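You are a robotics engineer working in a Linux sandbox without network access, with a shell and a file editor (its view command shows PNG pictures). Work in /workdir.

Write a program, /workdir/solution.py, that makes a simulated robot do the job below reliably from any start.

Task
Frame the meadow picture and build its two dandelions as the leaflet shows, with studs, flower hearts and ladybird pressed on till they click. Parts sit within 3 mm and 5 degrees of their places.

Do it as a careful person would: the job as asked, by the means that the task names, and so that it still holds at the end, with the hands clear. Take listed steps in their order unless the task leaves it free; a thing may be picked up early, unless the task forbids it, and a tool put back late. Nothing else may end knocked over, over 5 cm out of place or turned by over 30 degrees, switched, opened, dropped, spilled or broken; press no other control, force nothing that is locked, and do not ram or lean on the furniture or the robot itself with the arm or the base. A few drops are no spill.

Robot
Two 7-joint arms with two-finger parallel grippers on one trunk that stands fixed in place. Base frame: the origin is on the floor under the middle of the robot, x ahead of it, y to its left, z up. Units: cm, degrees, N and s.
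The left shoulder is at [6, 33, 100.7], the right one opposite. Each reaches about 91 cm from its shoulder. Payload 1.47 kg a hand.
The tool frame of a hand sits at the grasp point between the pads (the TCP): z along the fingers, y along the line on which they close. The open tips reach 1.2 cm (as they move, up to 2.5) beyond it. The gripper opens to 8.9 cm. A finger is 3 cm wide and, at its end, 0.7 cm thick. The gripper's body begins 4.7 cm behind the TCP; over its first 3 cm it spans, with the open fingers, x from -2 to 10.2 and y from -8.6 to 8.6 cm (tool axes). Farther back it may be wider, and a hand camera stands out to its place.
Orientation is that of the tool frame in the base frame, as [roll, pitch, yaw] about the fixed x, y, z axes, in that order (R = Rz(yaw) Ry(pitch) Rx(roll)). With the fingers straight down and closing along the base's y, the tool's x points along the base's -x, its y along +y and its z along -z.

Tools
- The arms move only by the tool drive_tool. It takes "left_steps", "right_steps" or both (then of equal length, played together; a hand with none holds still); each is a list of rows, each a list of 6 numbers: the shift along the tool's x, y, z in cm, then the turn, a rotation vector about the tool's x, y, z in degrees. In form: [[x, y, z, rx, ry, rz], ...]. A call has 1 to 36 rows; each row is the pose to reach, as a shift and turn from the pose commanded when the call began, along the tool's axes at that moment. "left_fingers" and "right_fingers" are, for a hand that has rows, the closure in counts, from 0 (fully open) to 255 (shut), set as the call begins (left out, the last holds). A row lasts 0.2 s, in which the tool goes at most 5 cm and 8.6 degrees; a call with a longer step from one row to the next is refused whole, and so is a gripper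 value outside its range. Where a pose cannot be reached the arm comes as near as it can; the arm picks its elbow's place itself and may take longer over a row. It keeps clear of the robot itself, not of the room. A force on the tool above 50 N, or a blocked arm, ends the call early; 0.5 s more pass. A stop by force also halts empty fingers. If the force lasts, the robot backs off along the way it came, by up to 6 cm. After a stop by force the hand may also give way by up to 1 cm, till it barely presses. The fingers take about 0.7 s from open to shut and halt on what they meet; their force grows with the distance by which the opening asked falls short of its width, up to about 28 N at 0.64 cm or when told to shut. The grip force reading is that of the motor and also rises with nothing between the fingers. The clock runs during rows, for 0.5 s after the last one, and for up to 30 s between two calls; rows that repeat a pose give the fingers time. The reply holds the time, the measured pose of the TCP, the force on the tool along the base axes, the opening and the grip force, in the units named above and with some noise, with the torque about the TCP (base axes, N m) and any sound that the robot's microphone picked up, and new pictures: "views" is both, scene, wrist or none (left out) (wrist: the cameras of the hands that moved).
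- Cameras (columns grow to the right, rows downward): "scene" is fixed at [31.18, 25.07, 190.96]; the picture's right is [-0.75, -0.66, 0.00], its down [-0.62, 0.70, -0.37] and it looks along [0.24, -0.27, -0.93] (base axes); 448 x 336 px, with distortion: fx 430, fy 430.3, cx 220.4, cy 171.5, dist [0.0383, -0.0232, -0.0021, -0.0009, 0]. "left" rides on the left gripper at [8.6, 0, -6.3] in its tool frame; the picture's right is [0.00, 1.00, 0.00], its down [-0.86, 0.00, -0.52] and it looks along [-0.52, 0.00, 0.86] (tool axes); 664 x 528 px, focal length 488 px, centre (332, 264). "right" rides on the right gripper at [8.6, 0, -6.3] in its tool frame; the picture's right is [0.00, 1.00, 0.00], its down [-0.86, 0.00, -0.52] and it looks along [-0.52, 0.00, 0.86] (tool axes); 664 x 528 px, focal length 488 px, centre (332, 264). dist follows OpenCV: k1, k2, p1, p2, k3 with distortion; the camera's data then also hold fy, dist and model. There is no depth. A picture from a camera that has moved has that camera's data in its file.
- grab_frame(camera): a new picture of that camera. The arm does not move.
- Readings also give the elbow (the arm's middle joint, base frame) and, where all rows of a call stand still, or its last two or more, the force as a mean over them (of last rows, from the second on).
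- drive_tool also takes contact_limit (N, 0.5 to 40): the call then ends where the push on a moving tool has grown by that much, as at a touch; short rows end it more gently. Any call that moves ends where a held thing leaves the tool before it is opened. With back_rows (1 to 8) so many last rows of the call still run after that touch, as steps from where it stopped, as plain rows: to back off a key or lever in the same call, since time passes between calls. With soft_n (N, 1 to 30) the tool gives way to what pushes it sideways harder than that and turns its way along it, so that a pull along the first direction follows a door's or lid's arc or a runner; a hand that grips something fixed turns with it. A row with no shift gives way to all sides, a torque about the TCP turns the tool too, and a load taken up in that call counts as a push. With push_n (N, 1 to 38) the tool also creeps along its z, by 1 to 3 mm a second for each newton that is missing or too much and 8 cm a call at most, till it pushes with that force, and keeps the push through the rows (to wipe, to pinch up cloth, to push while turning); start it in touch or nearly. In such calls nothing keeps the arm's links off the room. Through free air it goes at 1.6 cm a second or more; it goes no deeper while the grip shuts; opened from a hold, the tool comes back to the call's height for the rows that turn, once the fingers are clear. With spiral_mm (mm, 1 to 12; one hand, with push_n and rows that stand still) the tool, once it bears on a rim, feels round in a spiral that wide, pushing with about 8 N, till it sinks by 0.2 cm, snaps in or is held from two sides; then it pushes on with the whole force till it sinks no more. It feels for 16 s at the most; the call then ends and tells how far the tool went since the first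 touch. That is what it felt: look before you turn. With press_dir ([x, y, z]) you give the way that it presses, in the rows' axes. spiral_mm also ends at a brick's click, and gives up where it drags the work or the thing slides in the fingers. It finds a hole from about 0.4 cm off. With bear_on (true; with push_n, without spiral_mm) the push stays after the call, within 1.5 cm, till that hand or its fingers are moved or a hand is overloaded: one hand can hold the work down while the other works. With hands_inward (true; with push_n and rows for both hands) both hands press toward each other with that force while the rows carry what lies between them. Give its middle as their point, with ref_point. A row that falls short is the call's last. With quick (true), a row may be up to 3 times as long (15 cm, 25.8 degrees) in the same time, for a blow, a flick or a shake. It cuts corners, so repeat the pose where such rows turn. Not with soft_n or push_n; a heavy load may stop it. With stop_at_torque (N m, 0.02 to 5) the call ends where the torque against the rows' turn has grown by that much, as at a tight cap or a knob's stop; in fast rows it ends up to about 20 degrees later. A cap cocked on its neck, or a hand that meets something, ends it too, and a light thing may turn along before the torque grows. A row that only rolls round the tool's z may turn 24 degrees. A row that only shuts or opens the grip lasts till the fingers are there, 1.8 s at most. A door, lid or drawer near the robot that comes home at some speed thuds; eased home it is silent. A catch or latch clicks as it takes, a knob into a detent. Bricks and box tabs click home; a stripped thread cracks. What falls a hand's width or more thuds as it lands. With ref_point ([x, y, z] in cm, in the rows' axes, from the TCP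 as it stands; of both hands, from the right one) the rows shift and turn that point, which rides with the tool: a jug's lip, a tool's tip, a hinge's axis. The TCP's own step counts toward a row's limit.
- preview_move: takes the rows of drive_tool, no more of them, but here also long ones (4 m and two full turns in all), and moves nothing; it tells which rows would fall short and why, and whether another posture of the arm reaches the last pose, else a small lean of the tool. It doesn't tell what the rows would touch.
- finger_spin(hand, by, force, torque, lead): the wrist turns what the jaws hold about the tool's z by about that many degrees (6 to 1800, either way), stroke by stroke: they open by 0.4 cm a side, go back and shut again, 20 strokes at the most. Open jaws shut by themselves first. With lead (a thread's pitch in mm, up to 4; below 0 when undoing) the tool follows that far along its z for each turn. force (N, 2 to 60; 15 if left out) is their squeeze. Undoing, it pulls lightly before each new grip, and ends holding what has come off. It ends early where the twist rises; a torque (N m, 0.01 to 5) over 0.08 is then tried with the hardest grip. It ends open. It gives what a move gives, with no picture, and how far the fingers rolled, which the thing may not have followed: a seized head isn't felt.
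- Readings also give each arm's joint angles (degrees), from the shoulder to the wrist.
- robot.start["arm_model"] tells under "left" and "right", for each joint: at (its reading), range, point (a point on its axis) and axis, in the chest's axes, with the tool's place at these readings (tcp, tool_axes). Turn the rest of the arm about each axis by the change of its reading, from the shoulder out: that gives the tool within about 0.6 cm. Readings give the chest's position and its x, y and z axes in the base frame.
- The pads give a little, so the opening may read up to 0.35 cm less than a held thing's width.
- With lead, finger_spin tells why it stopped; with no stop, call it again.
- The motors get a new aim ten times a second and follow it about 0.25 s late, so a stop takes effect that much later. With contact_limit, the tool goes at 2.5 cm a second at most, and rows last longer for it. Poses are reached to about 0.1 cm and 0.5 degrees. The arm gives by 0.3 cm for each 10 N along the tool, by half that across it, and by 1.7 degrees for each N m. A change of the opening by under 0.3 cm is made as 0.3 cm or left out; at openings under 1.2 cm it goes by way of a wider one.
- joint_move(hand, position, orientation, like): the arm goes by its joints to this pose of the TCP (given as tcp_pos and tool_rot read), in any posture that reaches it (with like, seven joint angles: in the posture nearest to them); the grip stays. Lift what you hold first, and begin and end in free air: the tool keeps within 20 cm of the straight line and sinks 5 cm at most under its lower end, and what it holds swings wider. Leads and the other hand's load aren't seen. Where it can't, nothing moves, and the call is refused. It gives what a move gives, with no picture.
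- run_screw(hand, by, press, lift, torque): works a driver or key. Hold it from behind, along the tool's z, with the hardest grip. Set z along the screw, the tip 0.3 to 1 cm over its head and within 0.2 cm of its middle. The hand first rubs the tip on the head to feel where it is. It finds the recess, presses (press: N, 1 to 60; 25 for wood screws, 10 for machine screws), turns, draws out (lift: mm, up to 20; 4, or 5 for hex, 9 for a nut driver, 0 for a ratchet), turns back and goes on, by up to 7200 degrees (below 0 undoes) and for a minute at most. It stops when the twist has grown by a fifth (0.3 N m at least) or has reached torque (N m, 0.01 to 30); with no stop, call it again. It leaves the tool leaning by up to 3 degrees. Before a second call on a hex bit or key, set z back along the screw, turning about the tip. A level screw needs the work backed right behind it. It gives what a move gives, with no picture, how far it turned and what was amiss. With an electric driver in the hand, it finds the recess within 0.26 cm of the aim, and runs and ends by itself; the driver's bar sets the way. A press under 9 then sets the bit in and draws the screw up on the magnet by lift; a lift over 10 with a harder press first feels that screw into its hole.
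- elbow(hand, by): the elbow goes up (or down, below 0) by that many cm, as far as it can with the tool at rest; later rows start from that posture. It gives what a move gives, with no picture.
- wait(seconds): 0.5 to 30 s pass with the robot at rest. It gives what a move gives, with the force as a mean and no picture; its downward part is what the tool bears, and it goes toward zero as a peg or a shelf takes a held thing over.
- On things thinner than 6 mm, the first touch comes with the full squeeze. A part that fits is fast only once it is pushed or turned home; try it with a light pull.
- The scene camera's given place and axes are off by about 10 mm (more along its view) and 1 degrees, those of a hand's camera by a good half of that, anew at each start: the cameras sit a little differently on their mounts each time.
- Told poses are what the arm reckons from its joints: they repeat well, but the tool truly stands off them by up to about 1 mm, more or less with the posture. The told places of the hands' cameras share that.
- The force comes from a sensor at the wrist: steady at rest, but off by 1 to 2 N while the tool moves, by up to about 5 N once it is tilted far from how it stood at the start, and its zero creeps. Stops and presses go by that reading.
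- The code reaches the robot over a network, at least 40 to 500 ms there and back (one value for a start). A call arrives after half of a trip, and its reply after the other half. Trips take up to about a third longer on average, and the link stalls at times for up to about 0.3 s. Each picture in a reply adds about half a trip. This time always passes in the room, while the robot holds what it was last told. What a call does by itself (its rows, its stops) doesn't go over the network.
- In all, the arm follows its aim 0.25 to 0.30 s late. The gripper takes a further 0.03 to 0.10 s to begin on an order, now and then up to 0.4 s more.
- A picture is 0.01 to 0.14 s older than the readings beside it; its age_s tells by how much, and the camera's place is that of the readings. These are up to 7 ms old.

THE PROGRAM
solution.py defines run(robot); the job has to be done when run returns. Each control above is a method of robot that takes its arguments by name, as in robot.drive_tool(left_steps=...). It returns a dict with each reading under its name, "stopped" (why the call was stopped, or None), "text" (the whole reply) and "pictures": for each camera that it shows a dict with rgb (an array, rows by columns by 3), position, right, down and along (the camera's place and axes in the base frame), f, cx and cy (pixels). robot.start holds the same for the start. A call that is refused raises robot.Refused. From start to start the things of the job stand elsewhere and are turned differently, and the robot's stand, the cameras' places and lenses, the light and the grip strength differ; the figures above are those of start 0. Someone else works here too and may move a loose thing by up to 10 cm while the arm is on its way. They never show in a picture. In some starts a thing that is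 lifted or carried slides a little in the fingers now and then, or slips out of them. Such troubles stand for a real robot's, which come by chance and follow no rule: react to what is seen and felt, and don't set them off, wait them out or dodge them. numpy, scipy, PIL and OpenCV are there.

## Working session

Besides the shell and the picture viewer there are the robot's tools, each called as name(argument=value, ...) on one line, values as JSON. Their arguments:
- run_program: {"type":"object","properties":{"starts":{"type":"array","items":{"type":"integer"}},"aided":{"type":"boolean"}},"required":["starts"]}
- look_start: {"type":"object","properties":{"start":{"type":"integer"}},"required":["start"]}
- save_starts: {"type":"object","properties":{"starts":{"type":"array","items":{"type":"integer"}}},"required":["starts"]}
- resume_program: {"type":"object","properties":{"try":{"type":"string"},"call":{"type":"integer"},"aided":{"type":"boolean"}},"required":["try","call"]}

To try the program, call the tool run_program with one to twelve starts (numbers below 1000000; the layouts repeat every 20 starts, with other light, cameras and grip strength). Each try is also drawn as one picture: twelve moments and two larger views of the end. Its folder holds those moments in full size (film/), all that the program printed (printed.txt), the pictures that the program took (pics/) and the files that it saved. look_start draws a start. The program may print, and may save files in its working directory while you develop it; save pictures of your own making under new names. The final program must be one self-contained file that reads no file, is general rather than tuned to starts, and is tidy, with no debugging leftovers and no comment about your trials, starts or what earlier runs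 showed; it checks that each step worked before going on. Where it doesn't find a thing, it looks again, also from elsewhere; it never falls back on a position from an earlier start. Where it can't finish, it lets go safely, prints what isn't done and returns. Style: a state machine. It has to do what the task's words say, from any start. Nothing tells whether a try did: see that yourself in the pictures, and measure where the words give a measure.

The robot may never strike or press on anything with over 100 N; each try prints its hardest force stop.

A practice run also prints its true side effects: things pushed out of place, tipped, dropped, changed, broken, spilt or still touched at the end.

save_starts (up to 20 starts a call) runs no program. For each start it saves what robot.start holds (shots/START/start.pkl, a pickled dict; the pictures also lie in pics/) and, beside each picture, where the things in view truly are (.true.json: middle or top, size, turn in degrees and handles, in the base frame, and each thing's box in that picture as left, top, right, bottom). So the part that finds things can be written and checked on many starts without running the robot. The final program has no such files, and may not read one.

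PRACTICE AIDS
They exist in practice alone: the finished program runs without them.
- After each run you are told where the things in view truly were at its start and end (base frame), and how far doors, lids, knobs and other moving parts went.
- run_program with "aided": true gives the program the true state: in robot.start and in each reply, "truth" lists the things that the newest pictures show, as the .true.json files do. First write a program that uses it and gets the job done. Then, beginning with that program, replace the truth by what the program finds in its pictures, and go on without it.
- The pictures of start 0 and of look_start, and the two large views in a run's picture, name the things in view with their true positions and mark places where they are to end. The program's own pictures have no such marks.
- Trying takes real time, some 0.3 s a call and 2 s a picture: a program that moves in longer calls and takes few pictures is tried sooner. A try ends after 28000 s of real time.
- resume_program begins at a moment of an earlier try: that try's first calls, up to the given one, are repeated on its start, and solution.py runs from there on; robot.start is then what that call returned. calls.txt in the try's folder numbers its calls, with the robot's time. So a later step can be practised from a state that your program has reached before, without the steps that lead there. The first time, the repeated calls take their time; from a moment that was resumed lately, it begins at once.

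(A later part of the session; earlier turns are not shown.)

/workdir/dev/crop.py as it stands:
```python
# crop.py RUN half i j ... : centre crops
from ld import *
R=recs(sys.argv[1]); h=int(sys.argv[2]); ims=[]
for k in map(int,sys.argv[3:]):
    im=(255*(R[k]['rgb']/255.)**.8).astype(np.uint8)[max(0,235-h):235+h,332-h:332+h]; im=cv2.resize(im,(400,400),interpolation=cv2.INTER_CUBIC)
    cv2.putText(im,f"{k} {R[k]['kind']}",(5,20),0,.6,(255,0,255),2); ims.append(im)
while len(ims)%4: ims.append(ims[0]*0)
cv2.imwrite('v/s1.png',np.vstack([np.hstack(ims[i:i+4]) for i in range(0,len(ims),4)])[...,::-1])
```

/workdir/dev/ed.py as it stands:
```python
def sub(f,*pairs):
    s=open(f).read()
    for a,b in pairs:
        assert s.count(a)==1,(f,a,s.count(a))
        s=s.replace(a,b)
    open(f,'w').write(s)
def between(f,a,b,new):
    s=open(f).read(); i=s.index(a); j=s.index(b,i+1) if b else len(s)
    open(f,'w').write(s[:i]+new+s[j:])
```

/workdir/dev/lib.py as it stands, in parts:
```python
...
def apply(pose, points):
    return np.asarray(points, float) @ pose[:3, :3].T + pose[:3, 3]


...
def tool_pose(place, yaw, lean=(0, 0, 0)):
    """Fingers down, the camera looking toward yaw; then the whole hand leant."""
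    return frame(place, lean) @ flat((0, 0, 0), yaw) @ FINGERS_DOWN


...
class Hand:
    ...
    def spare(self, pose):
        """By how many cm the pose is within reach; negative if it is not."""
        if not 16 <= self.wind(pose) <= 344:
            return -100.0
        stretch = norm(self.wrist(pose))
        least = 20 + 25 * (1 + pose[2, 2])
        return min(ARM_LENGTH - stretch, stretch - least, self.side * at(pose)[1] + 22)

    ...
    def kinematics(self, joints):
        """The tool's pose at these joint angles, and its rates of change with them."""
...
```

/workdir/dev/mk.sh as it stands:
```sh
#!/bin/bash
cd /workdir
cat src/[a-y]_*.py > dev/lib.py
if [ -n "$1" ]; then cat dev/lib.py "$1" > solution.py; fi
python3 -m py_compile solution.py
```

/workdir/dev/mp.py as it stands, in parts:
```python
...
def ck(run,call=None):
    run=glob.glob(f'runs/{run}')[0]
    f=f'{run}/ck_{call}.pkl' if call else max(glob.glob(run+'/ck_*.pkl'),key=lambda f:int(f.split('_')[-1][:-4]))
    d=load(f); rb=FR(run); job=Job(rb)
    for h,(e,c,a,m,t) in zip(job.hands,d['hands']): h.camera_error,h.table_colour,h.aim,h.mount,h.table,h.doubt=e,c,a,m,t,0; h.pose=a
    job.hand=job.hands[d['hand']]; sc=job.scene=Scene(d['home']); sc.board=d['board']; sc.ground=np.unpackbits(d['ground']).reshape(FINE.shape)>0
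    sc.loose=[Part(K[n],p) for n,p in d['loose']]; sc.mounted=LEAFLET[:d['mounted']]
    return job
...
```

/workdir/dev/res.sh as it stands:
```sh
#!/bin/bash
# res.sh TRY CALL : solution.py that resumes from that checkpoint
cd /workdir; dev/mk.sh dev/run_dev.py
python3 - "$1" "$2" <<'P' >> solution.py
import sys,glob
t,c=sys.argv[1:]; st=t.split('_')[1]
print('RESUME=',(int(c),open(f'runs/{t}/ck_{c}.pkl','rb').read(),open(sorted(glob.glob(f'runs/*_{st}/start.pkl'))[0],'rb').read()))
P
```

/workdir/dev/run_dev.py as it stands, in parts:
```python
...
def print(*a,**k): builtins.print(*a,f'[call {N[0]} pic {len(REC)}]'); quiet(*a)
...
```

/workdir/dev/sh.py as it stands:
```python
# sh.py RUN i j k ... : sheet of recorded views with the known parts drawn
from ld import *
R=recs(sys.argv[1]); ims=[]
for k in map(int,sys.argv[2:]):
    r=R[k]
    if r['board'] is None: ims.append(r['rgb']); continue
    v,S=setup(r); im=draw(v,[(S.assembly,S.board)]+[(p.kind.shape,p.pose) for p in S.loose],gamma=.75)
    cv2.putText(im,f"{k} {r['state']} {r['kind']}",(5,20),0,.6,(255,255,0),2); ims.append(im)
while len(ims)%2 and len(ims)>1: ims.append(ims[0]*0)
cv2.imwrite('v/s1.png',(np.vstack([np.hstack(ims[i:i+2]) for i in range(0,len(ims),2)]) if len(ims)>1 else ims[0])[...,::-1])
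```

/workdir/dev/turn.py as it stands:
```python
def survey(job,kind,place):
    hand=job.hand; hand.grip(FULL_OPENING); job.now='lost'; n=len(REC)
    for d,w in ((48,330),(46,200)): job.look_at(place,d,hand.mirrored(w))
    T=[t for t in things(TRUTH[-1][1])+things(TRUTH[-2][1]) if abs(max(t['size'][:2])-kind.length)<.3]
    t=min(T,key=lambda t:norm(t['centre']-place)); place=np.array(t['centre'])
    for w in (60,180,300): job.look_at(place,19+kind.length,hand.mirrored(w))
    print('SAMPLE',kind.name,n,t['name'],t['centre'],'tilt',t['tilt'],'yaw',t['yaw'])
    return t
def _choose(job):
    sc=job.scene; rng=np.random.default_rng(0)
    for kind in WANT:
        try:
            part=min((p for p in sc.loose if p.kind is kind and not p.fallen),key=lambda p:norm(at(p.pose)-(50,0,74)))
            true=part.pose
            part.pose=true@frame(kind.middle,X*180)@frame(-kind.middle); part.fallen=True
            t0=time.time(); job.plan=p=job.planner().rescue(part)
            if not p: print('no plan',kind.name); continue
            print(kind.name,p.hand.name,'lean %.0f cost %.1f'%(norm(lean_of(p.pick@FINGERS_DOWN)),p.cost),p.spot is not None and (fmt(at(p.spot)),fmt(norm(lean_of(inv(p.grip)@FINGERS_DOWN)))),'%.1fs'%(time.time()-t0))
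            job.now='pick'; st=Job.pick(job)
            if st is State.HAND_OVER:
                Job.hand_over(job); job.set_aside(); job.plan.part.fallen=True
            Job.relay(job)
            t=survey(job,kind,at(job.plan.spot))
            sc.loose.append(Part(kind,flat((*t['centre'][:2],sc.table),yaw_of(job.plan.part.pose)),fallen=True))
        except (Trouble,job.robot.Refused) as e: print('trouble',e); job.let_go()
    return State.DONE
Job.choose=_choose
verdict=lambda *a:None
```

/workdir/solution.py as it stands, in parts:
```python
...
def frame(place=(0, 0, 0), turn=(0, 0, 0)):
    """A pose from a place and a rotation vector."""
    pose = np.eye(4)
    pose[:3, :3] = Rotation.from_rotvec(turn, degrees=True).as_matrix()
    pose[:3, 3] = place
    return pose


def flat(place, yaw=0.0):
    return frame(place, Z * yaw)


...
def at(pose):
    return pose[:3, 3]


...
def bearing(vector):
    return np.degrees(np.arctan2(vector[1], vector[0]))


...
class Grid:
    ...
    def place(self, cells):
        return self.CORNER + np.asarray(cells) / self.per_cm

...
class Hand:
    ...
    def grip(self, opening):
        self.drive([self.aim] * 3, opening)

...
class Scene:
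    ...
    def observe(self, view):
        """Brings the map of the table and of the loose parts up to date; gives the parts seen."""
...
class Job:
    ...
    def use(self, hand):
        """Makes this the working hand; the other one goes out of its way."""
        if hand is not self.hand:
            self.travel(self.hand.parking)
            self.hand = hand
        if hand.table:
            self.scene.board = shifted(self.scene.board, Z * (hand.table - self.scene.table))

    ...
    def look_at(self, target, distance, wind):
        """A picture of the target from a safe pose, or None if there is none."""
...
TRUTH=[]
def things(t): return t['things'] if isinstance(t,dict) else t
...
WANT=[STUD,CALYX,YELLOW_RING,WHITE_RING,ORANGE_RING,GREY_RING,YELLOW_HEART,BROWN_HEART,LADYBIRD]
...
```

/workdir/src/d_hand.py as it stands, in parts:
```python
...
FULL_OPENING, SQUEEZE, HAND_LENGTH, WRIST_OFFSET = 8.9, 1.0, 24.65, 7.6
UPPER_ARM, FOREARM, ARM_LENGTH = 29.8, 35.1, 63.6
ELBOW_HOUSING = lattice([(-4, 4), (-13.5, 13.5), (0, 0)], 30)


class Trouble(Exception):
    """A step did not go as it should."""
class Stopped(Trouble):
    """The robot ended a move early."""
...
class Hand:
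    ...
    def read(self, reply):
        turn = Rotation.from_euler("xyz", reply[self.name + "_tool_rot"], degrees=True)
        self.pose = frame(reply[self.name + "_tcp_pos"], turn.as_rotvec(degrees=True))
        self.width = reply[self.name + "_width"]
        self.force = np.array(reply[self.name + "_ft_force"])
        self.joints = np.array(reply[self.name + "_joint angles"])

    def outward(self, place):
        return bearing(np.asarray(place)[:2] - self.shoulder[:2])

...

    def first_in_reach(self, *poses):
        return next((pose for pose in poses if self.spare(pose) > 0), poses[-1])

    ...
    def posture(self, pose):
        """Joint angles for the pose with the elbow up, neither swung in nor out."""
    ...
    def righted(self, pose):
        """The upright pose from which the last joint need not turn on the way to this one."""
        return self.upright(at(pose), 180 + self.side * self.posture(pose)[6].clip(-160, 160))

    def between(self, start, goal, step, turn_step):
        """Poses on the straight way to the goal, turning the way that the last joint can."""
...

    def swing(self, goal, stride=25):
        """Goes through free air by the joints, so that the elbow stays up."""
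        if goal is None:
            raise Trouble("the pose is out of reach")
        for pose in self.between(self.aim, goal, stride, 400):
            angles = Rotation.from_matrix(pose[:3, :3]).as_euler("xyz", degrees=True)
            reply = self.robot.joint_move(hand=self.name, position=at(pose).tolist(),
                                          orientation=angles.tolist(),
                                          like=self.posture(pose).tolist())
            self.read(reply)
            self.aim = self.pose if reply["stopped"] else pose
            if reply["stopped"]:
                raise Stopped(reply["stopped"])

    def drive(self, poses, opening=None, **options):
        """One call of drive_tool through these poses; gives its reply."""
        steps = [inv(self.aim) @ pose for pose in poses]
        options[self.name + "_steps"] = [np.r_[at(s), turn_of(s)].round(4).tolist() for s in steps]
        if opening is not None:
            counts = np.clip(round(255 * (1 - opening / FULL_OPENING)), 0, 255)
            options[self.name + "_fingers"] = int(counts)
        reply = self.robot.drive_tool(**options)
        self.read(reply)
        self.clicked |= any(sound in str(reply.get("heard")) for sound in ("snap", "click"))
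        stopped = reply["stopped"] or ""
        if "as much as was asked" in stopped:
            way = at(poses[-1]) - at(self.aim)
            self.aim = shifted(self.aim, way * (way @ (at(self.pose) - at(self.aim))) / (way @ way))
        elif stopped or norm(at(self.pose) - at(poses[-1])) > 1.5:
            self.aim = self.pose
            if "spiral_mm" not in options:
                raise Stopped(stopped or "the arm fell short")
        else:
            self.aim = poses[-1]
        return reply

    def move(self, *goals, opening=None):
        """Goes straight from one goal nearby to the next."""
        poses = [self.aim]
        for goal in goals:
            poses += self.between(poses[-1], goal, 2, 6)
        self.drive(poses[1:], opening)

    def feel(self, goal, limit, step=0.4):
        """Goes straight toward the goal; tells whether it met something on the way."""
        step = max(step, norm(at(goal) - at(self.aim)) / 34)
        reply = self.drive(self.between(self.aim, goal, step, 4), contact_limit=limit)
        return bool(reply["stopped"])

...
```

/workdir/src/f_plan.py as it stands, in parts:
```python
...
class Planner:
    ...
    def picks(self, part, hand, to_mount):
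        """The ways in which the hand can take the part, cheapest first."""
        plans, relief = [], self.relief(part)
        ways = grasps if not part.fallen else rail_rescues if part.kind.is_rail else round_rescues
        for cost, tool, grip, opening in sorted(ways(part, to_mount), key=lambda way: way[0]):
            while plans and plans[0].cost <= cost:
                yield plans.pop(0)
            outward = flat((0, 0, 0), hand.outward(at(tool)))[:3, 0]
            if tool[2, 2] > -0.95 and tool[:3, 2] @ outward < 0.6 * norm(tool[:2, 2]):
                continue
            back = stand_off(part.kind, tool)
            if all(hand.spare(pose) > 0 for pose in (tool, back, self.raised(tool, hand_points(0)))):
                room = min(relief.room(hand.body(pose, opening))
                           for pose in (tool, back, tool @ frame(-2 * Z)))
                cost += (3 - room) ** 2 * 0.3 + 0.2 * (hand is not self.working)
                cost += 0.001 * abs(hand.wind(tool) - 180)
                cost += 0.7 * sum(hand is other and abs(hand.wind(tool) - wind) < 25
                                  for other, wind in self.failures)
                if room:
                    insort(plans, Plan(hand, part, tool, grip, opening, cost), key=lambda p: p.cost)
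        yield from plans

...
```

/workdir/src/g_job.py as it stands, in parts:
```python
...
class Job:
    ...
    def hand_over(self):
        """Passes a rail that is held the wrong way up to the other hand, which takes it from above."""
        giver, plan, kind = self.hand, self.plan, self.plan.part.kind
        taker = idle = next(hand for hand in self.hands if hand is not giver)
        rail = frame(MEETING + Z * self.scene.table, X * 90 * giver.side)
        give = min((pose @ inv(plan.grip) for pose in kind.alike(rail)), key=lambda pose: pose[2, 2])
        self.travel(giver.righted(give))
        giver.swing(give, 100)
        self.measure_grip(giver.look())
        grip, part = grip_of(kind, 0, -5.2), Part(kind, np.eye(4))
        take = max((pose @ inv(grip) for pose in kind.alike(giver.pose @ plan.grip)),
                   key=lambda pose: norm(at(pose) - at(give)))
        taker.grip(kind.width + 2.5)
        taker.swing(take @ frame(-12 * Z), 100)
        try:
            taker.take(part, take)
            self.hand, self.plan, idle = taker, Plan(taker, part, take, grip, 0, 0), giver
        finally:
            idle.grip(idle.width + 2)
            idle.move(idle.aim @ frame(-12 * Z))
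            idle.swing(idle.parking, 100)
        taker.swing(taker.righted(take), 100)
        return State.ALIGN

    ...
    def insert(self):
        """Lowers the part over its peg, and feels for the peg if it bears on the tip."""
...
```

resume_program(try="023_start14", call=177, aided=true)

```text
start 14: the program ran to its end; ended at 1021 s after 213 calls; force stops 0; side effects: none; picture: runs/027_start14/film.png
truly, at the start (base frame, cm): long frame rail middle [42.4, 3.6, 74.9], turned -92.0 degrees; short frame rail middle [61.5, -16.2, 74.9], turned -4.0 degrees; long frame rail middle [48.4, -0.7, 74.9], turned -89.0 degrees; short frame rail middle [60.4, -28.0, 74.9], turned 4.0 degrees; calyx middle [44.3, 27.5, 74.4], turned -14.0 degrees; wide petal ring middle [69.5, 24.6, 74.4], turned -120.0 degrees; small petal ring middle [85.5, 27.0, 74.4], turned -160.0 degrees; calyx middle [62.0, 38.5, 74.4], turned 49.0 degrees; wide petal ring middle [43.2, 38.6, 74.4], turned 132.0 degrees; small petal ring middle [77.1, 31.8, 74.4], turned 149.0 degrees; corner stud middle [37.5, -7.5, 74.7], turned -150.0 degrees; corner stud middle [39.7, -19.9, 74.7], turned 58.0 degrees; corner stud middle [42.1, -39.5, 74.7], turned 74.0 degrees; corner stud middle [41.2, -15.8, 74.7], turned 153.0 degrees; flower heart middle [60.1, 21.4, 74.7], turned 143.0 degrees; flower heart middle [35.6, 23.8, 74.7], turned 165.0 degrees
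truly, at the end (base frame, cm): long frame rail middle [70.4, 1.6, 76.1], turned -90.0 degrees; short frame rail middle [61.7, -10.2, 76.1], turned 0.0 degrees; long frame rail middle [53.0, 1.6, 76.1], turned -90.0 degrees; short frame rail middle [61.7, 13.3, 76.1], turned -180.0 degrees; calyx middle [44.2, 27.5, 74.4], turned -14.0 degrees; wide petal ring middle [70.2, 25.4, 76.4], turned 105.0 degrees; small petal ring middle [74.0, 38.3, 74.4], turned -61.0 degrees; calyx middle [62.0, 38.5, 74.4], turned 49.0 degrees; wide petal ring middle [43.3, 38.6, 74.4], turned 133.0 degrees; corner stud middle [40.2, -8.9, 74.7], turned 167.0 degrees; corner stud middle [39.7, -19.9, 74.7], turned 58.0 degrees; corner stud middle [42.1, -39.5, 74.7], turned 74.0 degrees; corner stud middle [41.2, -15.8, 74.7], turned 153.0 degrees; flower heart middle [60.0, 18.9, 74.7], turned -74.0 degrees; flower heart middle [35.5, 23.8, 74.7], turned 165.0 degrees; ladybird button middle [46.0, -3.8, 74.8], turned -94.0 degrees
stud left lean 45 cost 7.8 ('[40.0, -7.0, 74.02]', '14.0') 1.0s [call 177 pic 0]
SAMPLE stud 0 corner stud [40.2, -8.9, 74.7] tilt 180 yaw 167.0 [call 210 pic 5]
calyx left lean 30 cost 6.3 ('[44.0, 27.0, 74.02]', '70.0') 1.3s [call 210 pic 5]
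trouble it found no way there; nothing moved [call 220 pic 5]
yellow wide ring left lean 30 cost 6.6 ('[70.0, 25.0, 74.02]', '70.0') 1.2s [call 222 pic 5]
SAMPLE yellow wide ring 5 wide petal ring [70.2, 25.4, 76.4] tilt 90 yaw 105.0 [call 248 pic 10]
white wide ring left lean 22 cost 6.9 ('[44.0, 39.0, 74.02]', '70.0') 1.2s [call 248 pic 10]
SAMPLE white wide ring 10 wide petal ring [43.3, 38.6, 74.4] tilt 0 yaw 133.0 [call 270 pic 15]
orange small ring left lean 45 cost 7.5 ('[74.0, 39.0, 74.02]', '14.0') 1.6s [call 270 pic 15]
SAMPLE orange small ring 15 small petal ring [74.0, 38.3, 74.4] tilt 0 yaw -61.0 [call 298 pic 20]
grey small ring left lean 45 cost 7.5 ('[70.0, 45.0, 74.02]', '14.0') 1.0s [call 298 pic 20]
SAMPLE grey small ring 20 small petal ring [70.2, 43.8, 74.4] tilt 0 yaw -130.0 [call 324 pic 25]
yellow heart left lean 45 cost 7.5 ('[60.0, 21.0, 74.02]', '14.0') 0.6s [call 324 pic 25]
SAMPLE yellow heart 25 flower heart [60.0, 18.9, 74.7] tilt 180 yaw -74.0 [call 351 pic 30]
brown heart left lean 0 cost 8.8 ('[40.0, 21.0, 74.02]', '70.0') 1.0s [call 351 pic 30]
trouble it found no way there; nothing moved [call 359 pic 30]
ladybird left lean 45 cost 7.5 ('[44.0, -3.0, 74.02]', '14.0') 0.7s [call 361 pic 30]
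SAMPLE ladybird 30 flower heart [60.0, 18.9, 74.7] tilt 180 yaw -74.0 [call 390 pic 35]
END calls 390 pics 35 t 1020.4 real 165 MB 147 [call 390 pic 35]
```

```bash
cd /workdir; python3 dev/crop.py 027_start14 90 2 3 4 7 8 9 12 13 17 18 27 28 29 32 33 34; sed -n '215,222p;355,360p' runs/027_start14/calls.txt | cut -c1-400
```

```text
215 626.7 s drive_tool
216 628.0 s drive_tool
217 630.7 s drive_tool
218 632.4 s drive_tool
219 634.5 s drive_tool
220 636.5 s drive_tool
221 637.6 s drive_tool
222 640.3 s drive_tool
355 948.9 s drive_tool
356 950.7 s drive_tool
357 953.3 s drive_tool
358 955.4 s drive_tool
359 956.5 s drive_tool
360 958.9 s drive_tool
```

View /workdir/v/s1.png

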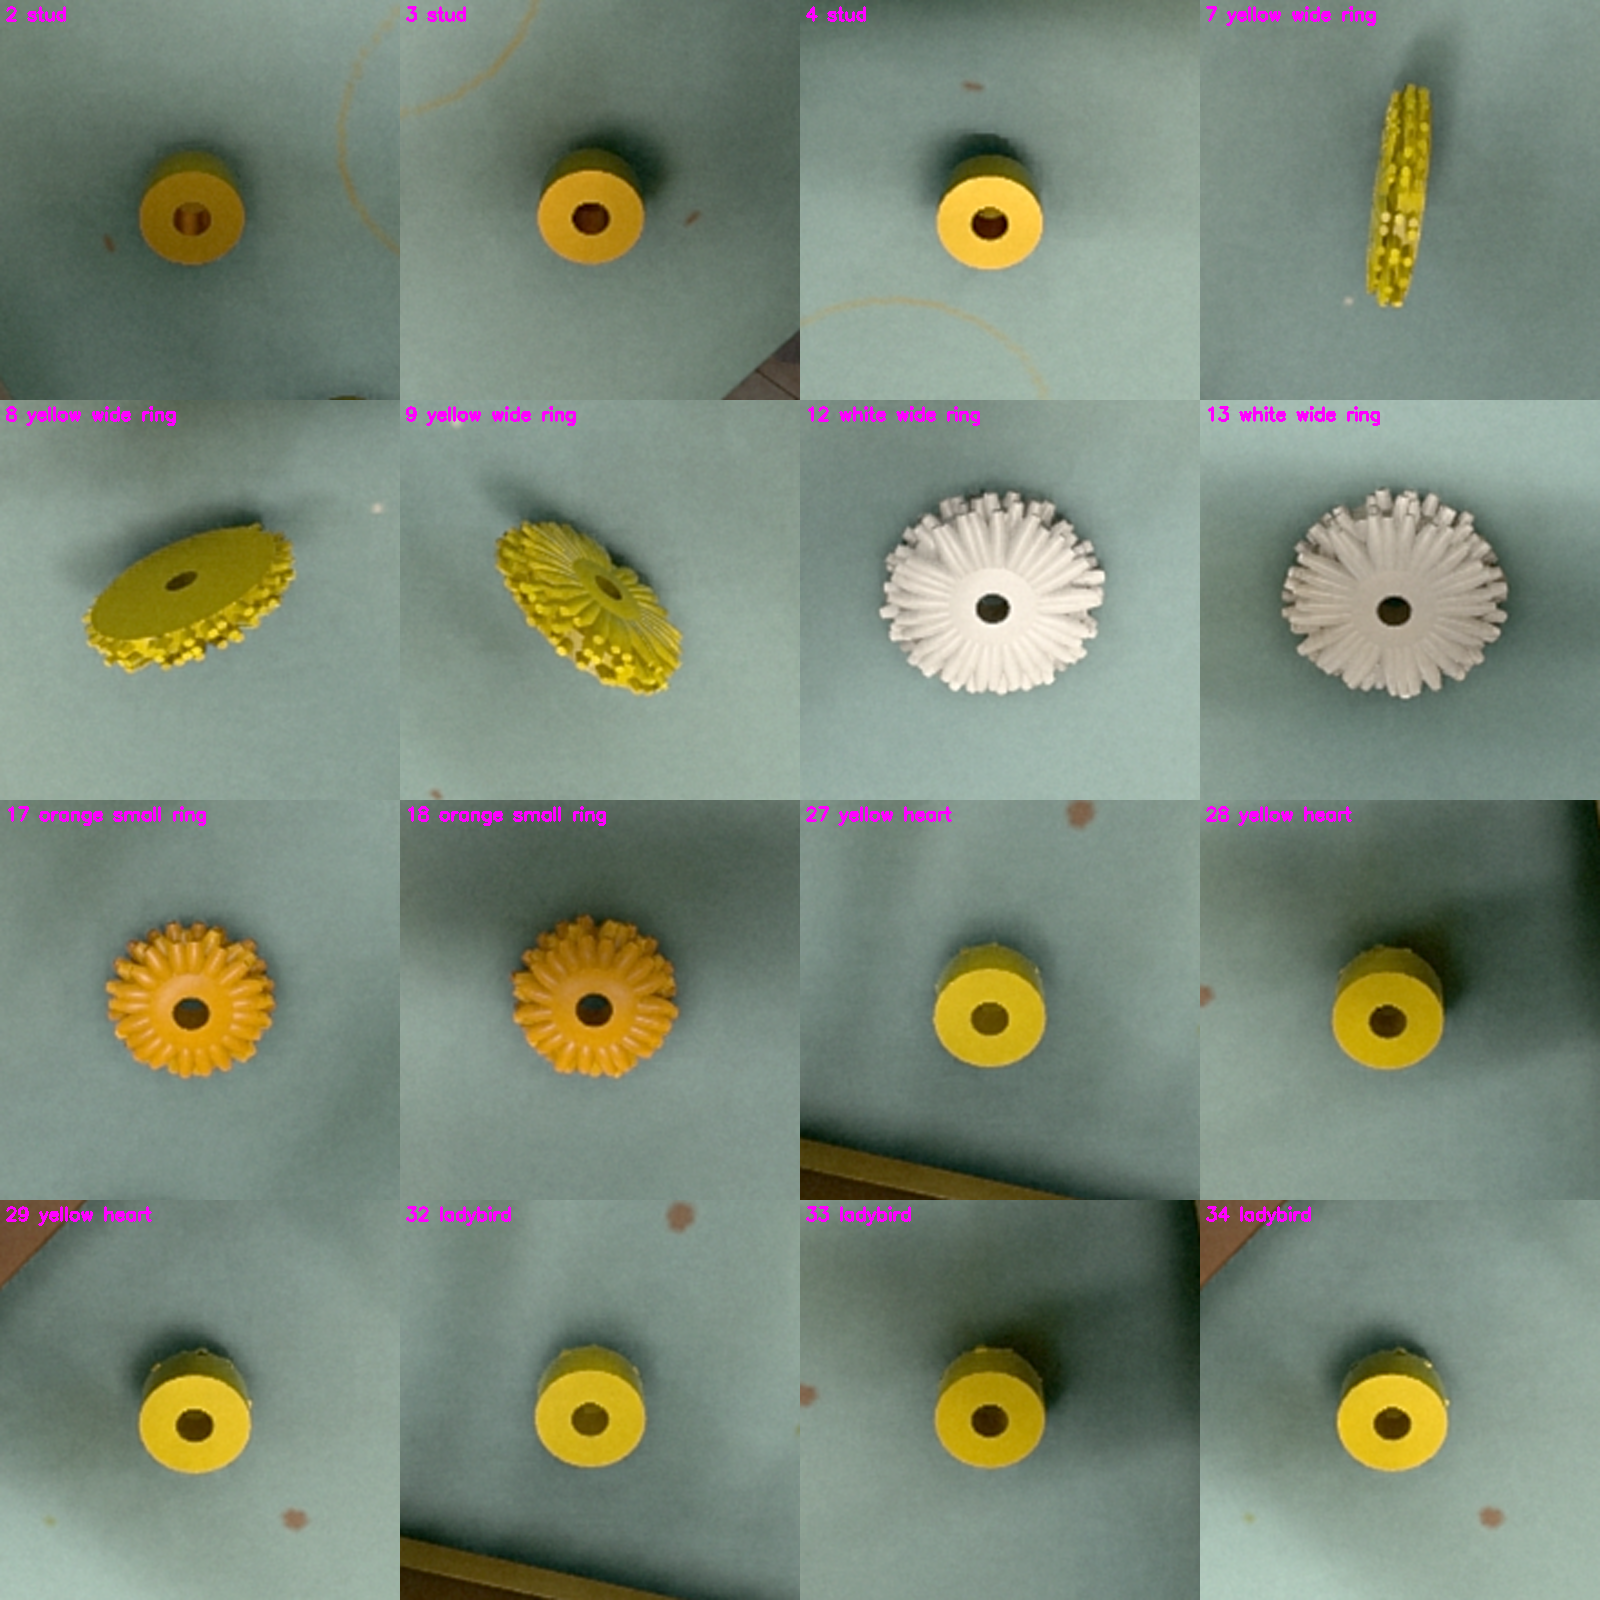

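```bash
cd /workdir; python3 - <<'P'
import sys; sys.path.insert(0,'dev')
from ed import *
between('src/d_hand.py',"    def swing(self, goal, stride=25):","    def drive(self, poses",'''    def jump(self, pose):
        """Goes through free air by the joints, so that the elbow stays up."""
        angles = Rotation.from_matrix(pose[:3, :3]).as_euler("xyz", degrees=True)
        reply = self.robot.joint_move(hand=self.name, position=at(pose).tolist(),
                                      orientation=angles.tolist(), like=self.posture(pose).tolist())
        self.read(reply)
        self.aim = self.pose if reply["stopped"] else pose
        if reply["stopped"]:
            raise Stopped(reply["stopped"])

    def swing(self, goal, stride=25):
        """Goes a long way: by the joints, or straight where the hand leans far or they find no way."""
        if goal is None:
            raise Trouble("the pose is out of reach")
        for pose in self.between(self.aim, goal, stride, 400):
            with suppress(self.robot.Refused):
                if max(self.aim[2, 2], pose[2, 2]) < -0.65:
                    self.jump(pose)
                    continue
            self.move(pose)

''')
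sub('src/d_hand.py',
("""        self.drive(poses[1:], opening)
""","""        for first in range(1, len(poses), MOST_ROWS):
            self.drive(poses[first:first + MOST_ROWS], opening)
"""),
("UPPER_ARM, FOREARM, ARM_LENGTH = 29.8, 35.1, 63.6\n","UPPER_ARM, FOREARM, ARM_LENGTH = 29.8, 35.1, 63.6\nMOST_ROWS = 36\n"),
("norm(at(goal) - at(self.aim)) / 34)","norm(at(goal) - at(self.aim)) / (MOST_ROWS - 2))"),
("""    def first_in_reach(self""",'''    def leans_well(self, pose):
        """Whether the fingers point down, or else away from the shoulder."""
        lean = norm(pose[:2, 2])
        return lean < 0.31 or (np.cos(np.radians(bearing(pose[:3, 2]) - self.outward(at(pose))))
                               > max(0.55, 0.9 * lean))

    def first_in_reach(self'''))
sub('src/f_plan.py',
("""            outward = flat((0, 0, 0), hand.outward(at(tool)))[:3, 0]
            if tool[2, 2] > -0.95 and tool[:3, 2] @ outward < 0.6 * norm(tool[:2, 2]):
                continue
""","""            if not hand.leans_well(tool):
                continue
"""),
("""            outward = flat((0, 0, 0), hand.outward(at(tool)))[:3, 0]
            if spare > 0 and (tool[2, 2] < -0.95 or tool[:3, 2] @ outward > 0):
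""","""            if spare > 0 and hand.leans_well(tool):
"""))
sub('src/g_job.py',("giver.swing(give, 100)","giver.jump(give)"),("taker.swing(take @ frame(-12 * Z), 100)","taker.jump(take @ frame(-12 * Z))"),("idle.swing(idle.parking, 100)","idle.jump(idle.parking)"),("taker.swing(taker.righted(take), 100)","taker.jump(taker.righted(take))"))
P
ls runs/025_start15 | grep ck_ | sed 's/ck_//;s/.pkl//' | sort -n | head -1
c=$(ls runs/025_start15 | grep ck_ | sed 's/ck_//;s/.pkl//' | sort -n | head -1); dev/res.sh 025_start15 $c; echo "WANT=[SHORT_RAIL,LONG_RAIL,CALYX,WHITE_RING,GREY_RING,BROWN_HEART,LADYBIRD,SHORT_RAIL]" >> solution.py; sed -i 's/ if abs(max(t\[.size.\]\[:2\])-kind.length)<.3\]/ if kind.name.split()[-1] in t["name"]]/' dev/turn.py; cat dev/turn.py >> solution.py; python3 -m py_compile solution.py
```

```text
66
```

resume_program(try="025_start15", call=66, aided=true)

```text
start 15: the program ran to its end; ended at 291 s after 42 calls; force stops 0; side effects: none; picture: runs/028_start15/film.png
truly, at the start (base frame, cm): long frame rail middle [46.6, 2.2, 74.9], turned -89.0 degrees; short frame rail middle [66.2, -17.1, 74.9], turned 5.0 degrees; long frame rail middle [52.9, -0.7, 74.9], turned -92.0 degrees; short frame rail middle [70.3, -31.4, 74.9], turned 130.0 degrees; calyx middle [48.8, 32.6, 74.4], turned -28.0 degrees; wide petal ring middle [67.0, 30.1, 74.4], turned -162.0 degrees; small petal ring middle [56.6, 23.3, 74.4], turned -89.0 degrees; calyx middle [86.7, 30.9, 74.4], turned -112.0 degrees; wide petal ring middle [69.3, 20.9, 74.4], turned -133.0 degrees; small petal ring middle [43.6, 24.9, 74.4], turned 160.0 degrees; corner stud middle [58.1, -27.9, 74.7], turned 19.0 degrees; corner stud middle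 [54.0, -31.4, 74.7], turned 163.0 degrees; corner stud middle [44.1, -36.1, 74.7], turned 144.0 degrees; corner stud middle [54.2, -22.0, 74.7], turned 30.0 degrees; flower heart middle [55.4, 36.2, 74.7], turned -34.0 degrees; flower heart middle [41.3, 11.6, 74.7], turned 9.0 degrees
truly, at the end (base frame, cm): 
short rail right lean 0 cost 0.4 False 0.1s [call 66 pic 0]
trouble the fingers met something at the short rail [call 73 pic 0]
long rail right lean 0 cost 0.9 False 0.2s [call 75 pic 0]
SET_ASIDE | call 94 pic 1 t 257  [call 94 pic 1]
Traceback (most recent call last):
  File "solution.py", line 2105, in run
    try: job.run()
         ~~~~~~~^^
  File "solution.py", line 1537, in run
    state = self.give_up() if self.effort > PATIENCE else getattr(self, state.name.lower())()
                                                          ~~~~~~~~~~~~~~~~~~~~~~~~~~~~~~~~~^^
  File "solution.py", line 2103, in wrapd
    return f()
  File "solution.py", line 2135, in _choose
    t=survey(job,kind,at(job.plan.spot))
  File "solution.py", line 2116, in survey
    T=[t for t in things(TRUTH[-1][1])+things(TRUTH[-2][1]) if kind.name.split()[-1] in t["name"]]
                                              ~~~~~^^^^
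IndexError: list index out of range
 [call 108 pic 3]
END calls 108 pics 3 t 290.6 real 70 MB 159 [call 108 pic 3]
```

View /workdir/runs/028_start15/film.png

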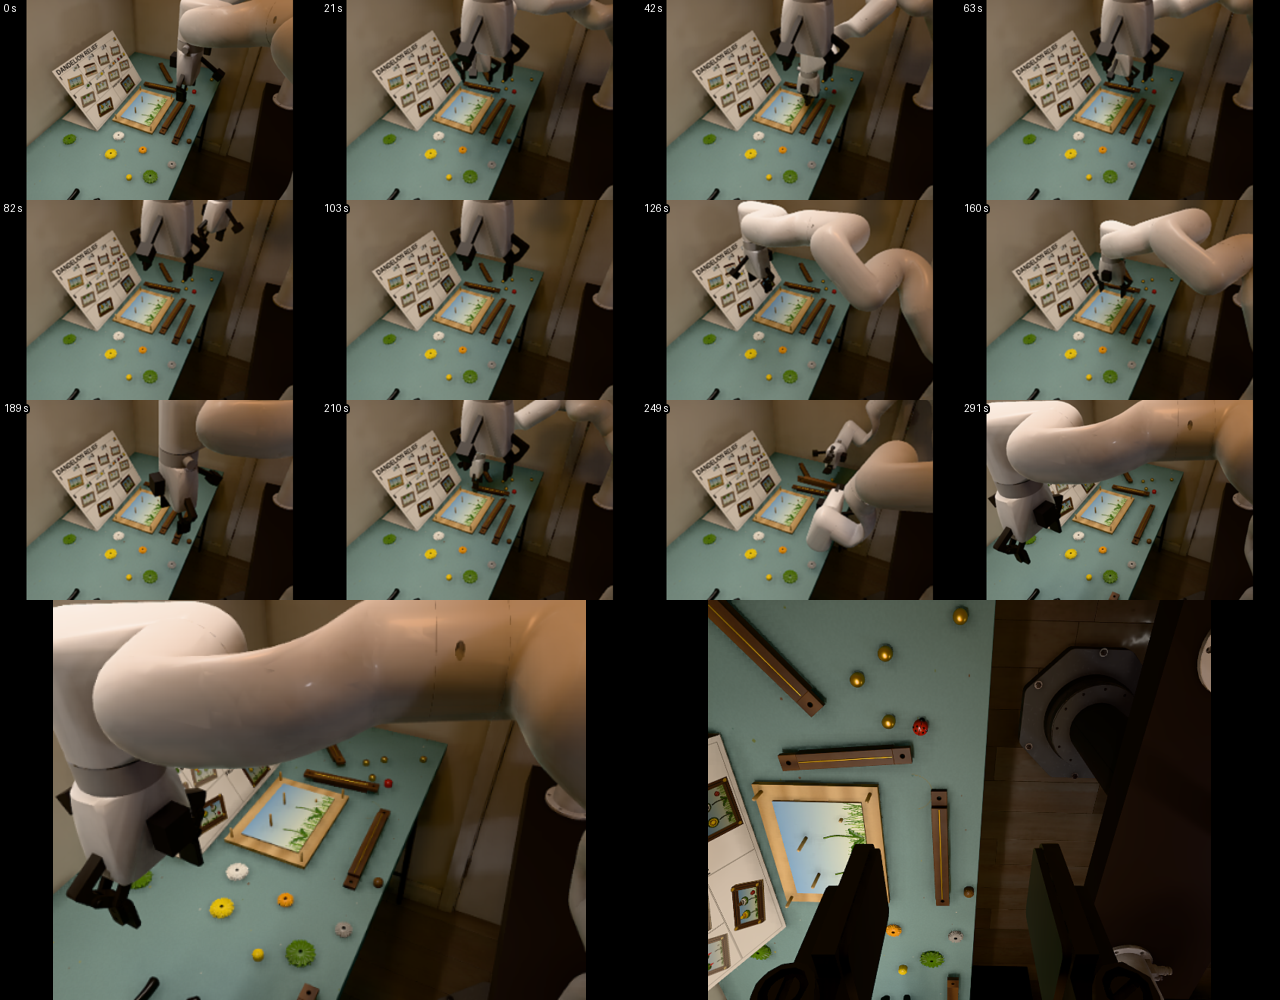

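```bash
cd /workdir; cat runs/028_start15/log.txt | head -20; python3 dev/sh.py 028_start15 0 1
```

```text
FIND_BOARD | call 66 pic 0 t 0 
short rail right lean 0 cost 0.4 False 0.1s
trouble the fingers met something at the short rail
long rail right lean 0 cost 0.9 False 0.2s
    width 2.59
    grip 0.73 [0.09, 0.02, 0.01] [-0.05, -2.8, 0.19]
    width 2.59
SET_ASIDE | call 94 pic 1 t 257 
Traceback (most recent call last):
  File "solution.py", line 2105, in run
    try: job.run()
         ~~~~~~~^^
  File "solution.py", line 1537, in run
    state = self.give_up() if self.effort > PATIENCE else getattr(self, state.name.lower())()
                                                          ~~~~~~~~~~~~~~~~~~~~~~~~~~~~~~~~~^^
  File "solution.py", line 2103, in wrapd
    return f()
  File "solution.py", line 2135, in _choose
    t=survey(job,kind,at(job.plan.spot))
  File "solution.py", line 2116, in survey
```

View /workdir/v/s1.png

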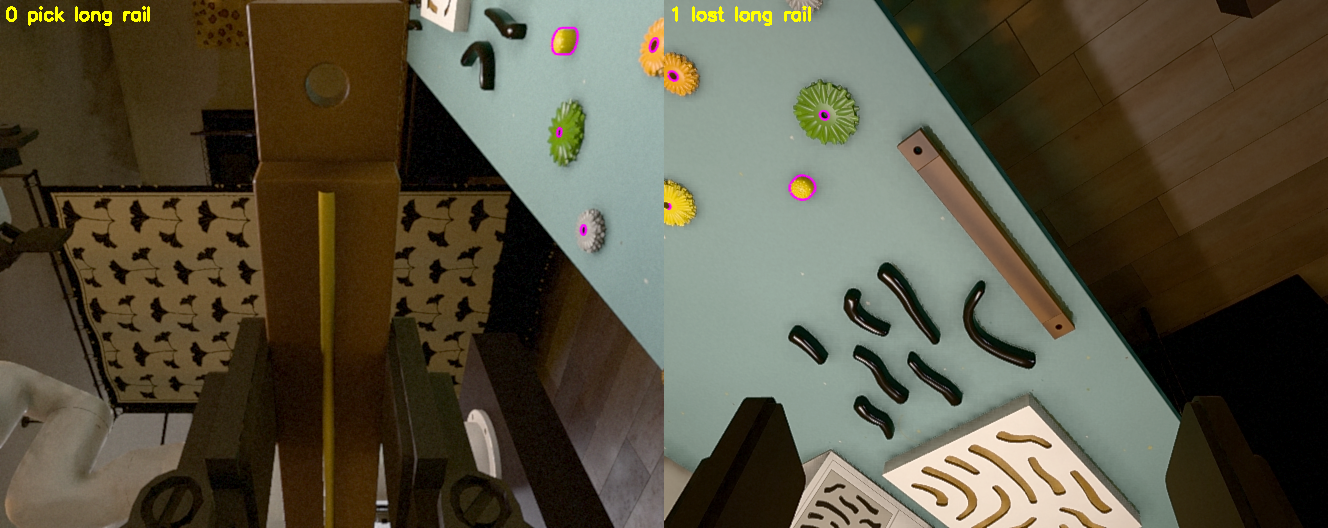

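```bash
cd /workdir; python3 - <<'P'
import sys; sys.path.insert(0,'dev')
from ed import *
sub('dev/turn.py',("for t in things(TRUTH[-1][1])+things(TRUTH[-2][1]) if","for _,tt in TRUTH[-2:] for t in things(tt) if"),
("t=min(T,key=lambda t:norm(t['centre']-place));","t=min([t for t in T if norm(t['centre']-place)<8],key=lambda t:norm(t['centre']-place),default=dict(centre=place.round(1).tolist(),name='?',tilt=None,yaw=None));"),
("for kind in WANT:","for kind,roll in WANT:"),
("            true=part.pose\n","""            job.use(job.hands[int(at(part.pose)[1]>0)]); job.hand.grip(8.9); sc.observe(job.look_at(at(part.pose),kind.length+22,180))
            part=min((p for p in sc.loose if p.kind is kind and not p.fallen),key=lambda p:norm(at(p.pose)-at(part.pose))); true=part.pose
"""),
("X*180)","X*roll)"),
("Job.choose=_choose\n","Job.choose=_choose\nHand.holds=lambda s,p:s.width>1\n"))
P
dev/res.sh 025_start15 66; echo "WANT=[(SHORT_RAIL,180),(SHORT_RAIL,90),(LONG_RAIL,270),(CALYX,180),(WHITE_RING,180),(GREY_RING,180),(BROWN_HEART,180),(LADYBIRD,90),(STUD,90),(YELLOW_HEART,120),(ORANGE_RING,180)]" >> solution.py; cat dev/turn.py >> solution.py; python3 -m py_compile solution.py
```

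```text
(no output)
```

resume_program(try="025_start15", call=66, aided=true)

```text
start 15: the program ran to its end; ended at 862 s after 266 calls; force stops 0; side effects: none; picture: runs/029_start15/film.png
truly, at the start (base frame, cm): long frame rail middle [46.6, 2.2, 74.9], turned -89.0 degrees; short frame rail middle [66.2, -17.1, 74.9], turned 5.0 degrees; long frame rail middle [52.9, -0.7, 74.9], turned -92.0 degrees; short frame rail middle [70.3, -31.4, 74.9], turned 130.0 degrees; calyx middle [48.8, 32.6, 74.4], turned -28.0 degrees; wide petal ring middle [67.0, 30.1, 74.4], turned -162.0 degrees; small petal ring middle [56.6, 23.3, 74.4], turned -89.0 degrees; calyx middle [86.7, 30.9, 74.4], turned -112.0 degrees; wide petal ring middle [69.3, 20.9, 74.4], turned -133.0 degrees; small petal ring middle [43.6, 24.9, 74.4], turned 160.0 degrees; corner stud middle [58.1, -27.9, 74.7], turned 19.0 degrees; corner stud middle [54.0, -31.4, 74.7], turned 163.0 degrees; corner stud middle [44.1, -36.1, 74.7], turned 144.0 degrees; corner stud middle [54.2, -22.0, 74.7], turned 30.0 degrees; flower heart middle [55.4, 36.2, 74.7], turned -34.0 degrees; flower heart middle [41.3, 11.6, 74.7], turned 9.0 degrees
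truly, at the end (base frame, cm): long frame rail middle [46.6, 2.2, 74.9], turned -89.0 degrees; short frame rail middle [61.0, -16.4, 74.9], turned 5.0 degrees; long frame rail middle [44.7, 51.7, 75.3], turned -89.0 degrees; short frame rail middle [44.1, -23.0, 75.3], turned -90.0 degrees; calyx middle [76.1, 39.9, 74.4], turned 107.0 degrees; wide petal ring middle [67.0, 30.1, 74.4], turned -162.0 degrees; small petal ring middle [56.4, 23.3, 74.4], turned 165.0 degrees; calyx middle [86.7, 30.9, 74.4], turned -112.0 degrees; wide petal ring middle [69.3, 20.9, 74.4], turned -133.0 degrees; small petal ring middle [70.3, 39.6, 74.4], turned 166.0 degrees; corner stud middle [58.2, -27.9, 74.7], turned 19.0 degrees; corner stud middle [54.0, -31.4, 74.7], turned 163.0 degrees; corner stud middle [44.1, -36.1, 74.7], turned 144.0 degrees; corner stud middle [66.1, -23.6, 74.7], turned 105.0 degrees; flower heart middle [66.0, 36.2, 75.0], turned 151.0 degrees; flower heart middle [46.3, 20.7, 75.0], turned -118.0 degrees
ng rail right lean 0 cost 0.6 False 0.1s [call 131 pic 9]
SET_ASIDE | call 150 pic 10 t 401  [call 150 pic 10]
SAMPLE long rail 10 long frame rail [43.9, 51.0, 75.3] tilt 90 yaw -90.0 [call 173 pic 15]
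calyx left lean 30 cost 6.3 ('[72.0, 39.0, 74.03]', '70.0') 1.3s [call 177 pic 16]
    # 189 drive_tool None [('left hand out of reach, approached as far as the arm can', 'row 33 (row 33: joint 2, 5 at its end (1 is at the shoulder); short by 0.4 cm and 1.0 degrees)'), ('the left wrist leant on something, up to 43 N', '')] [call 189 pic 16]
trouble the arm fell short [call 189 pic 16]
    # 190 drive_tool None [('the left wrist leant on something, up to 44 N', '')] [call 190 pic 16]
    # 191 drive_tool None [('the left wrist leant on something, up to 43 N', '')] [call 191 pic 16]
trouble the arm fell short [call 193 pic 16]
grey small ring left lean 14 cost 8.0 ('[68.0, 39.0, 74.03]', '70.0') 1.2s [call 199 pic 17]
    # 210 drive_tool stopped in row 32 (left hand): the arm was blocked (hand on something outside); the commanded pose is now the measured one [('the left wrist leant on something, up to 58 N', '')] [call 210 pic 17]
trouble stopped in row 32 (left hand): the arm was blocked (hand on something outside); the commanded pose is now the measured one [call 210 pic 17]
    # 211 drive_tool None [('the left wrist leant on something, up to 17 N', '')] [call 211 pic 17]
brown heart right lean 45 cost 7.8 ('[46.0, 21.0, 74.03]', '14.0') 0.9s [call 217 pic 18]
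SAMPLE brown heart 18 flower heart [46.3, 20.7, 75.0] tilt 90 yaw -118.0 [call 250 pic 23]
no plan ladybird [call 255 pic 24]
stud right lean 14 cost 4.0 ('[68.0, -23.0, 74.0]', '70.0') 0.3s [call 258 pic 25]
SAMPLE stud 25 corner stud [66.1, -23.6, 74.7] tilt 180 yaw 105.0 [call 283 pic 30]
yellow heart left lean 0 cost 5.1 ('[68.0, 39.0, 74.03]', '70.0') 0.7s [call 291 pic 31]
    # 300 drive_tool stopped in row 26 (left hand): the arm was blocked (forearm on something outside); the commanded pose is now the measured one [('the left forearm leant on something, up to 55 N', '')] [call 300 pic 31]
trouble stopped in row 26 (left hand): the arm was blocked (forearm on something outside); the commanded pose is now the measured one [call 300 pic 31]
orange small ring left lean 45 cost 7.6 ('[56.0, 23.0, 74.03]', '14.0') 1.2s [call 306 pic 32]
SAMPLE orange small ring 32 small petal ring [56.4, 23.3, 74.4] tilt 0 yaw 165.0 [call 332 pic 37]
END calls 332 pics 37 t 861.9 real 268 MB 187 [call 332 pic 37]
```

```bash
cd /workdir; cat > dev/t31.py <<'P'
from mp import *
job=ck('025_start12',391); sc=job.scene
hand=job.hands[0]
def centre(hand,j,k):
    m=hand.model; pose=frame(hand.chest)
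    for i,(point,axis,angle) in enumerate(zip(m['point'],m['axis'],j-m['at'])):
        if i==k: return apply(pose,point)
        pose=pose@frame(point,np.multiply(axis,angle))@frame(np.negative(point))
for lean in (45,52,60,70):
    for r in (40,55,70,80):
        row=[]
        for d in (0,15,30,45,60,90,120):
            p=tool_pose((6+r,-33,76),180+d,flat((0,0,0),d)[:3,1]*-lean); j=hand.posture(p); q=hand.kinematics(j)[0]
            row.append('%4.0f%4.0f%5.0f h%3.0f%s'%(*j[4:],centre(hand,j,5)[2]-74,'!' if norm(at(q)-at(p))>.3 else ' ' if hand.spare(p)>0 else '-'))
        print(lean,r,'|'.join(row))
P
python3 dev/t31.py
```

```text
45 40   -0 -62   -0 h 14-| -25 -58   -9 h 14-| 125  32 -158 h 25!| 102  38 -154 h 24-|  82  44 -151 h 24 |  52  58 -151 h 24 |  31  72 -156 h 24 
45 55   -0 -40    0 h 14 | 152  17 -164 h 25!| 115  26 -143 h 24 |  93  34 -137 h 23 |  75  44 -135 h 23 |  49  65 -137 h 23 |  31  88 -145 h 24 
45 70   -0 -20    0 h 14 | 108   9 -117 h 22 |  90  22 -113 h 22 |  75  35 -113 h 22 |  62  49 -114 h 22 |  43  87 -112 h 21-|  33 112 -127 h 24!
45 80    0  -3   -0 h 14 |  63  10  -72 h 18 |  63  25  -85 h 19 |  56  42  -90 h 19 |  49  60  -92 h 20!|  40  91 -104 h 23!|  31  89 -136 h 25!
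52 40   -0 -76   -0 h 11-| -16 -64   -8 h 16!| 127  43 -163 h 24!| 105  46 -161 h 23-|  84  52 -157 h 23-|  54  65 -154 h 23 |  33  79 -158 h 23 
52 55   -0 -52   -0 h 11 | 156  11 -167 h 29!| 123  34 -153 h 23 | 100  42 -146 h 22 |  81  50 -142 h 22 |  53  71 -140 h 22 |  34  96 -144 h 22 
52 70   -0 -31    0 h 11 | 131  15 -140 h 22 | 105  27 -129 h 21 |  86  39 -124 h 21 |  70  53 -121 h 20 |  49  88 -116 h 20!|  38 115 -127 h 23!
52 80   -0 -15    0 h 11 |  93  10 -101 h 18 |  82  25 -102 h 18 |  69  42 -101 h 18 |  58  62  -97 h 18!|  46  92 -107 h 22!|  33  92 -137 h 26!
60 40   -0 -91   -0 h  8-| -15 -49   -2 h 21!| 129  53 -166 h 23!| 105  56 -167 h 21-|  85  60 -163 h 21-|  55  72 -157 h 20 |  34  88 -159 h 20 
60 55   -0 -65   -0 h  8 | 157   7 -167 h 32!| 128  45 -160 h 21!| 105  51 -153 h 20 |  85  58 -148 h 20 |  56  78 -143 h 20 |  38 107 -142 h 20 
60 70   -0 -43    0 h  8 | 158  25 -170 h 22!| 118  35 -142 h 20 |  96  46 -134 h 19 |  78  58 -128 h 18 |  55  92 -119 h 18!|  42 119 -127 h 22!
60 80   -0 -26    0 h  8 | 123  15 -131 h 19 | 100  29 -120 h 18 |  82  45 -113 h 17 |  65  66  -99 h 16!|  52  93 -109 h 20!|  35  96 -138 h 26!
70 40   -0-107   -0 h  3-| -13 -54   -0 h 21!| 135  54 -169 h 25!| 103  69 -174 h 18-|  85  71 -168 h 17-|  56  82 -160 h 17 |  36  98 -159 h 17 
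70 55   -0 -80   -0 h  3-| 158   5 -167 h 35!| 130  60 -164 h 18!| 109  62 -160 h 17 |  89  68 -154 h 17 |  60  88 -145 h 16 |  46 122 -134 h 16!
70 70   -0 -56    0 h  3 | 160  13 -170 h 29!| 127  47 -153 h 17 | 105  55 -143 h 16 |  86  66 -135 h 15 |  63  96 -122 h 15!|  46 122 -127 h 21!
70 80   -0 -38    0 h  3 | 154  28 -164 h 18!| 116  38 -136 h 16 |  95  51 -124 h 14 |  76  69 -105 h 13!|  59  95 -112 h 19!|  39 100 -139 h 25!
```

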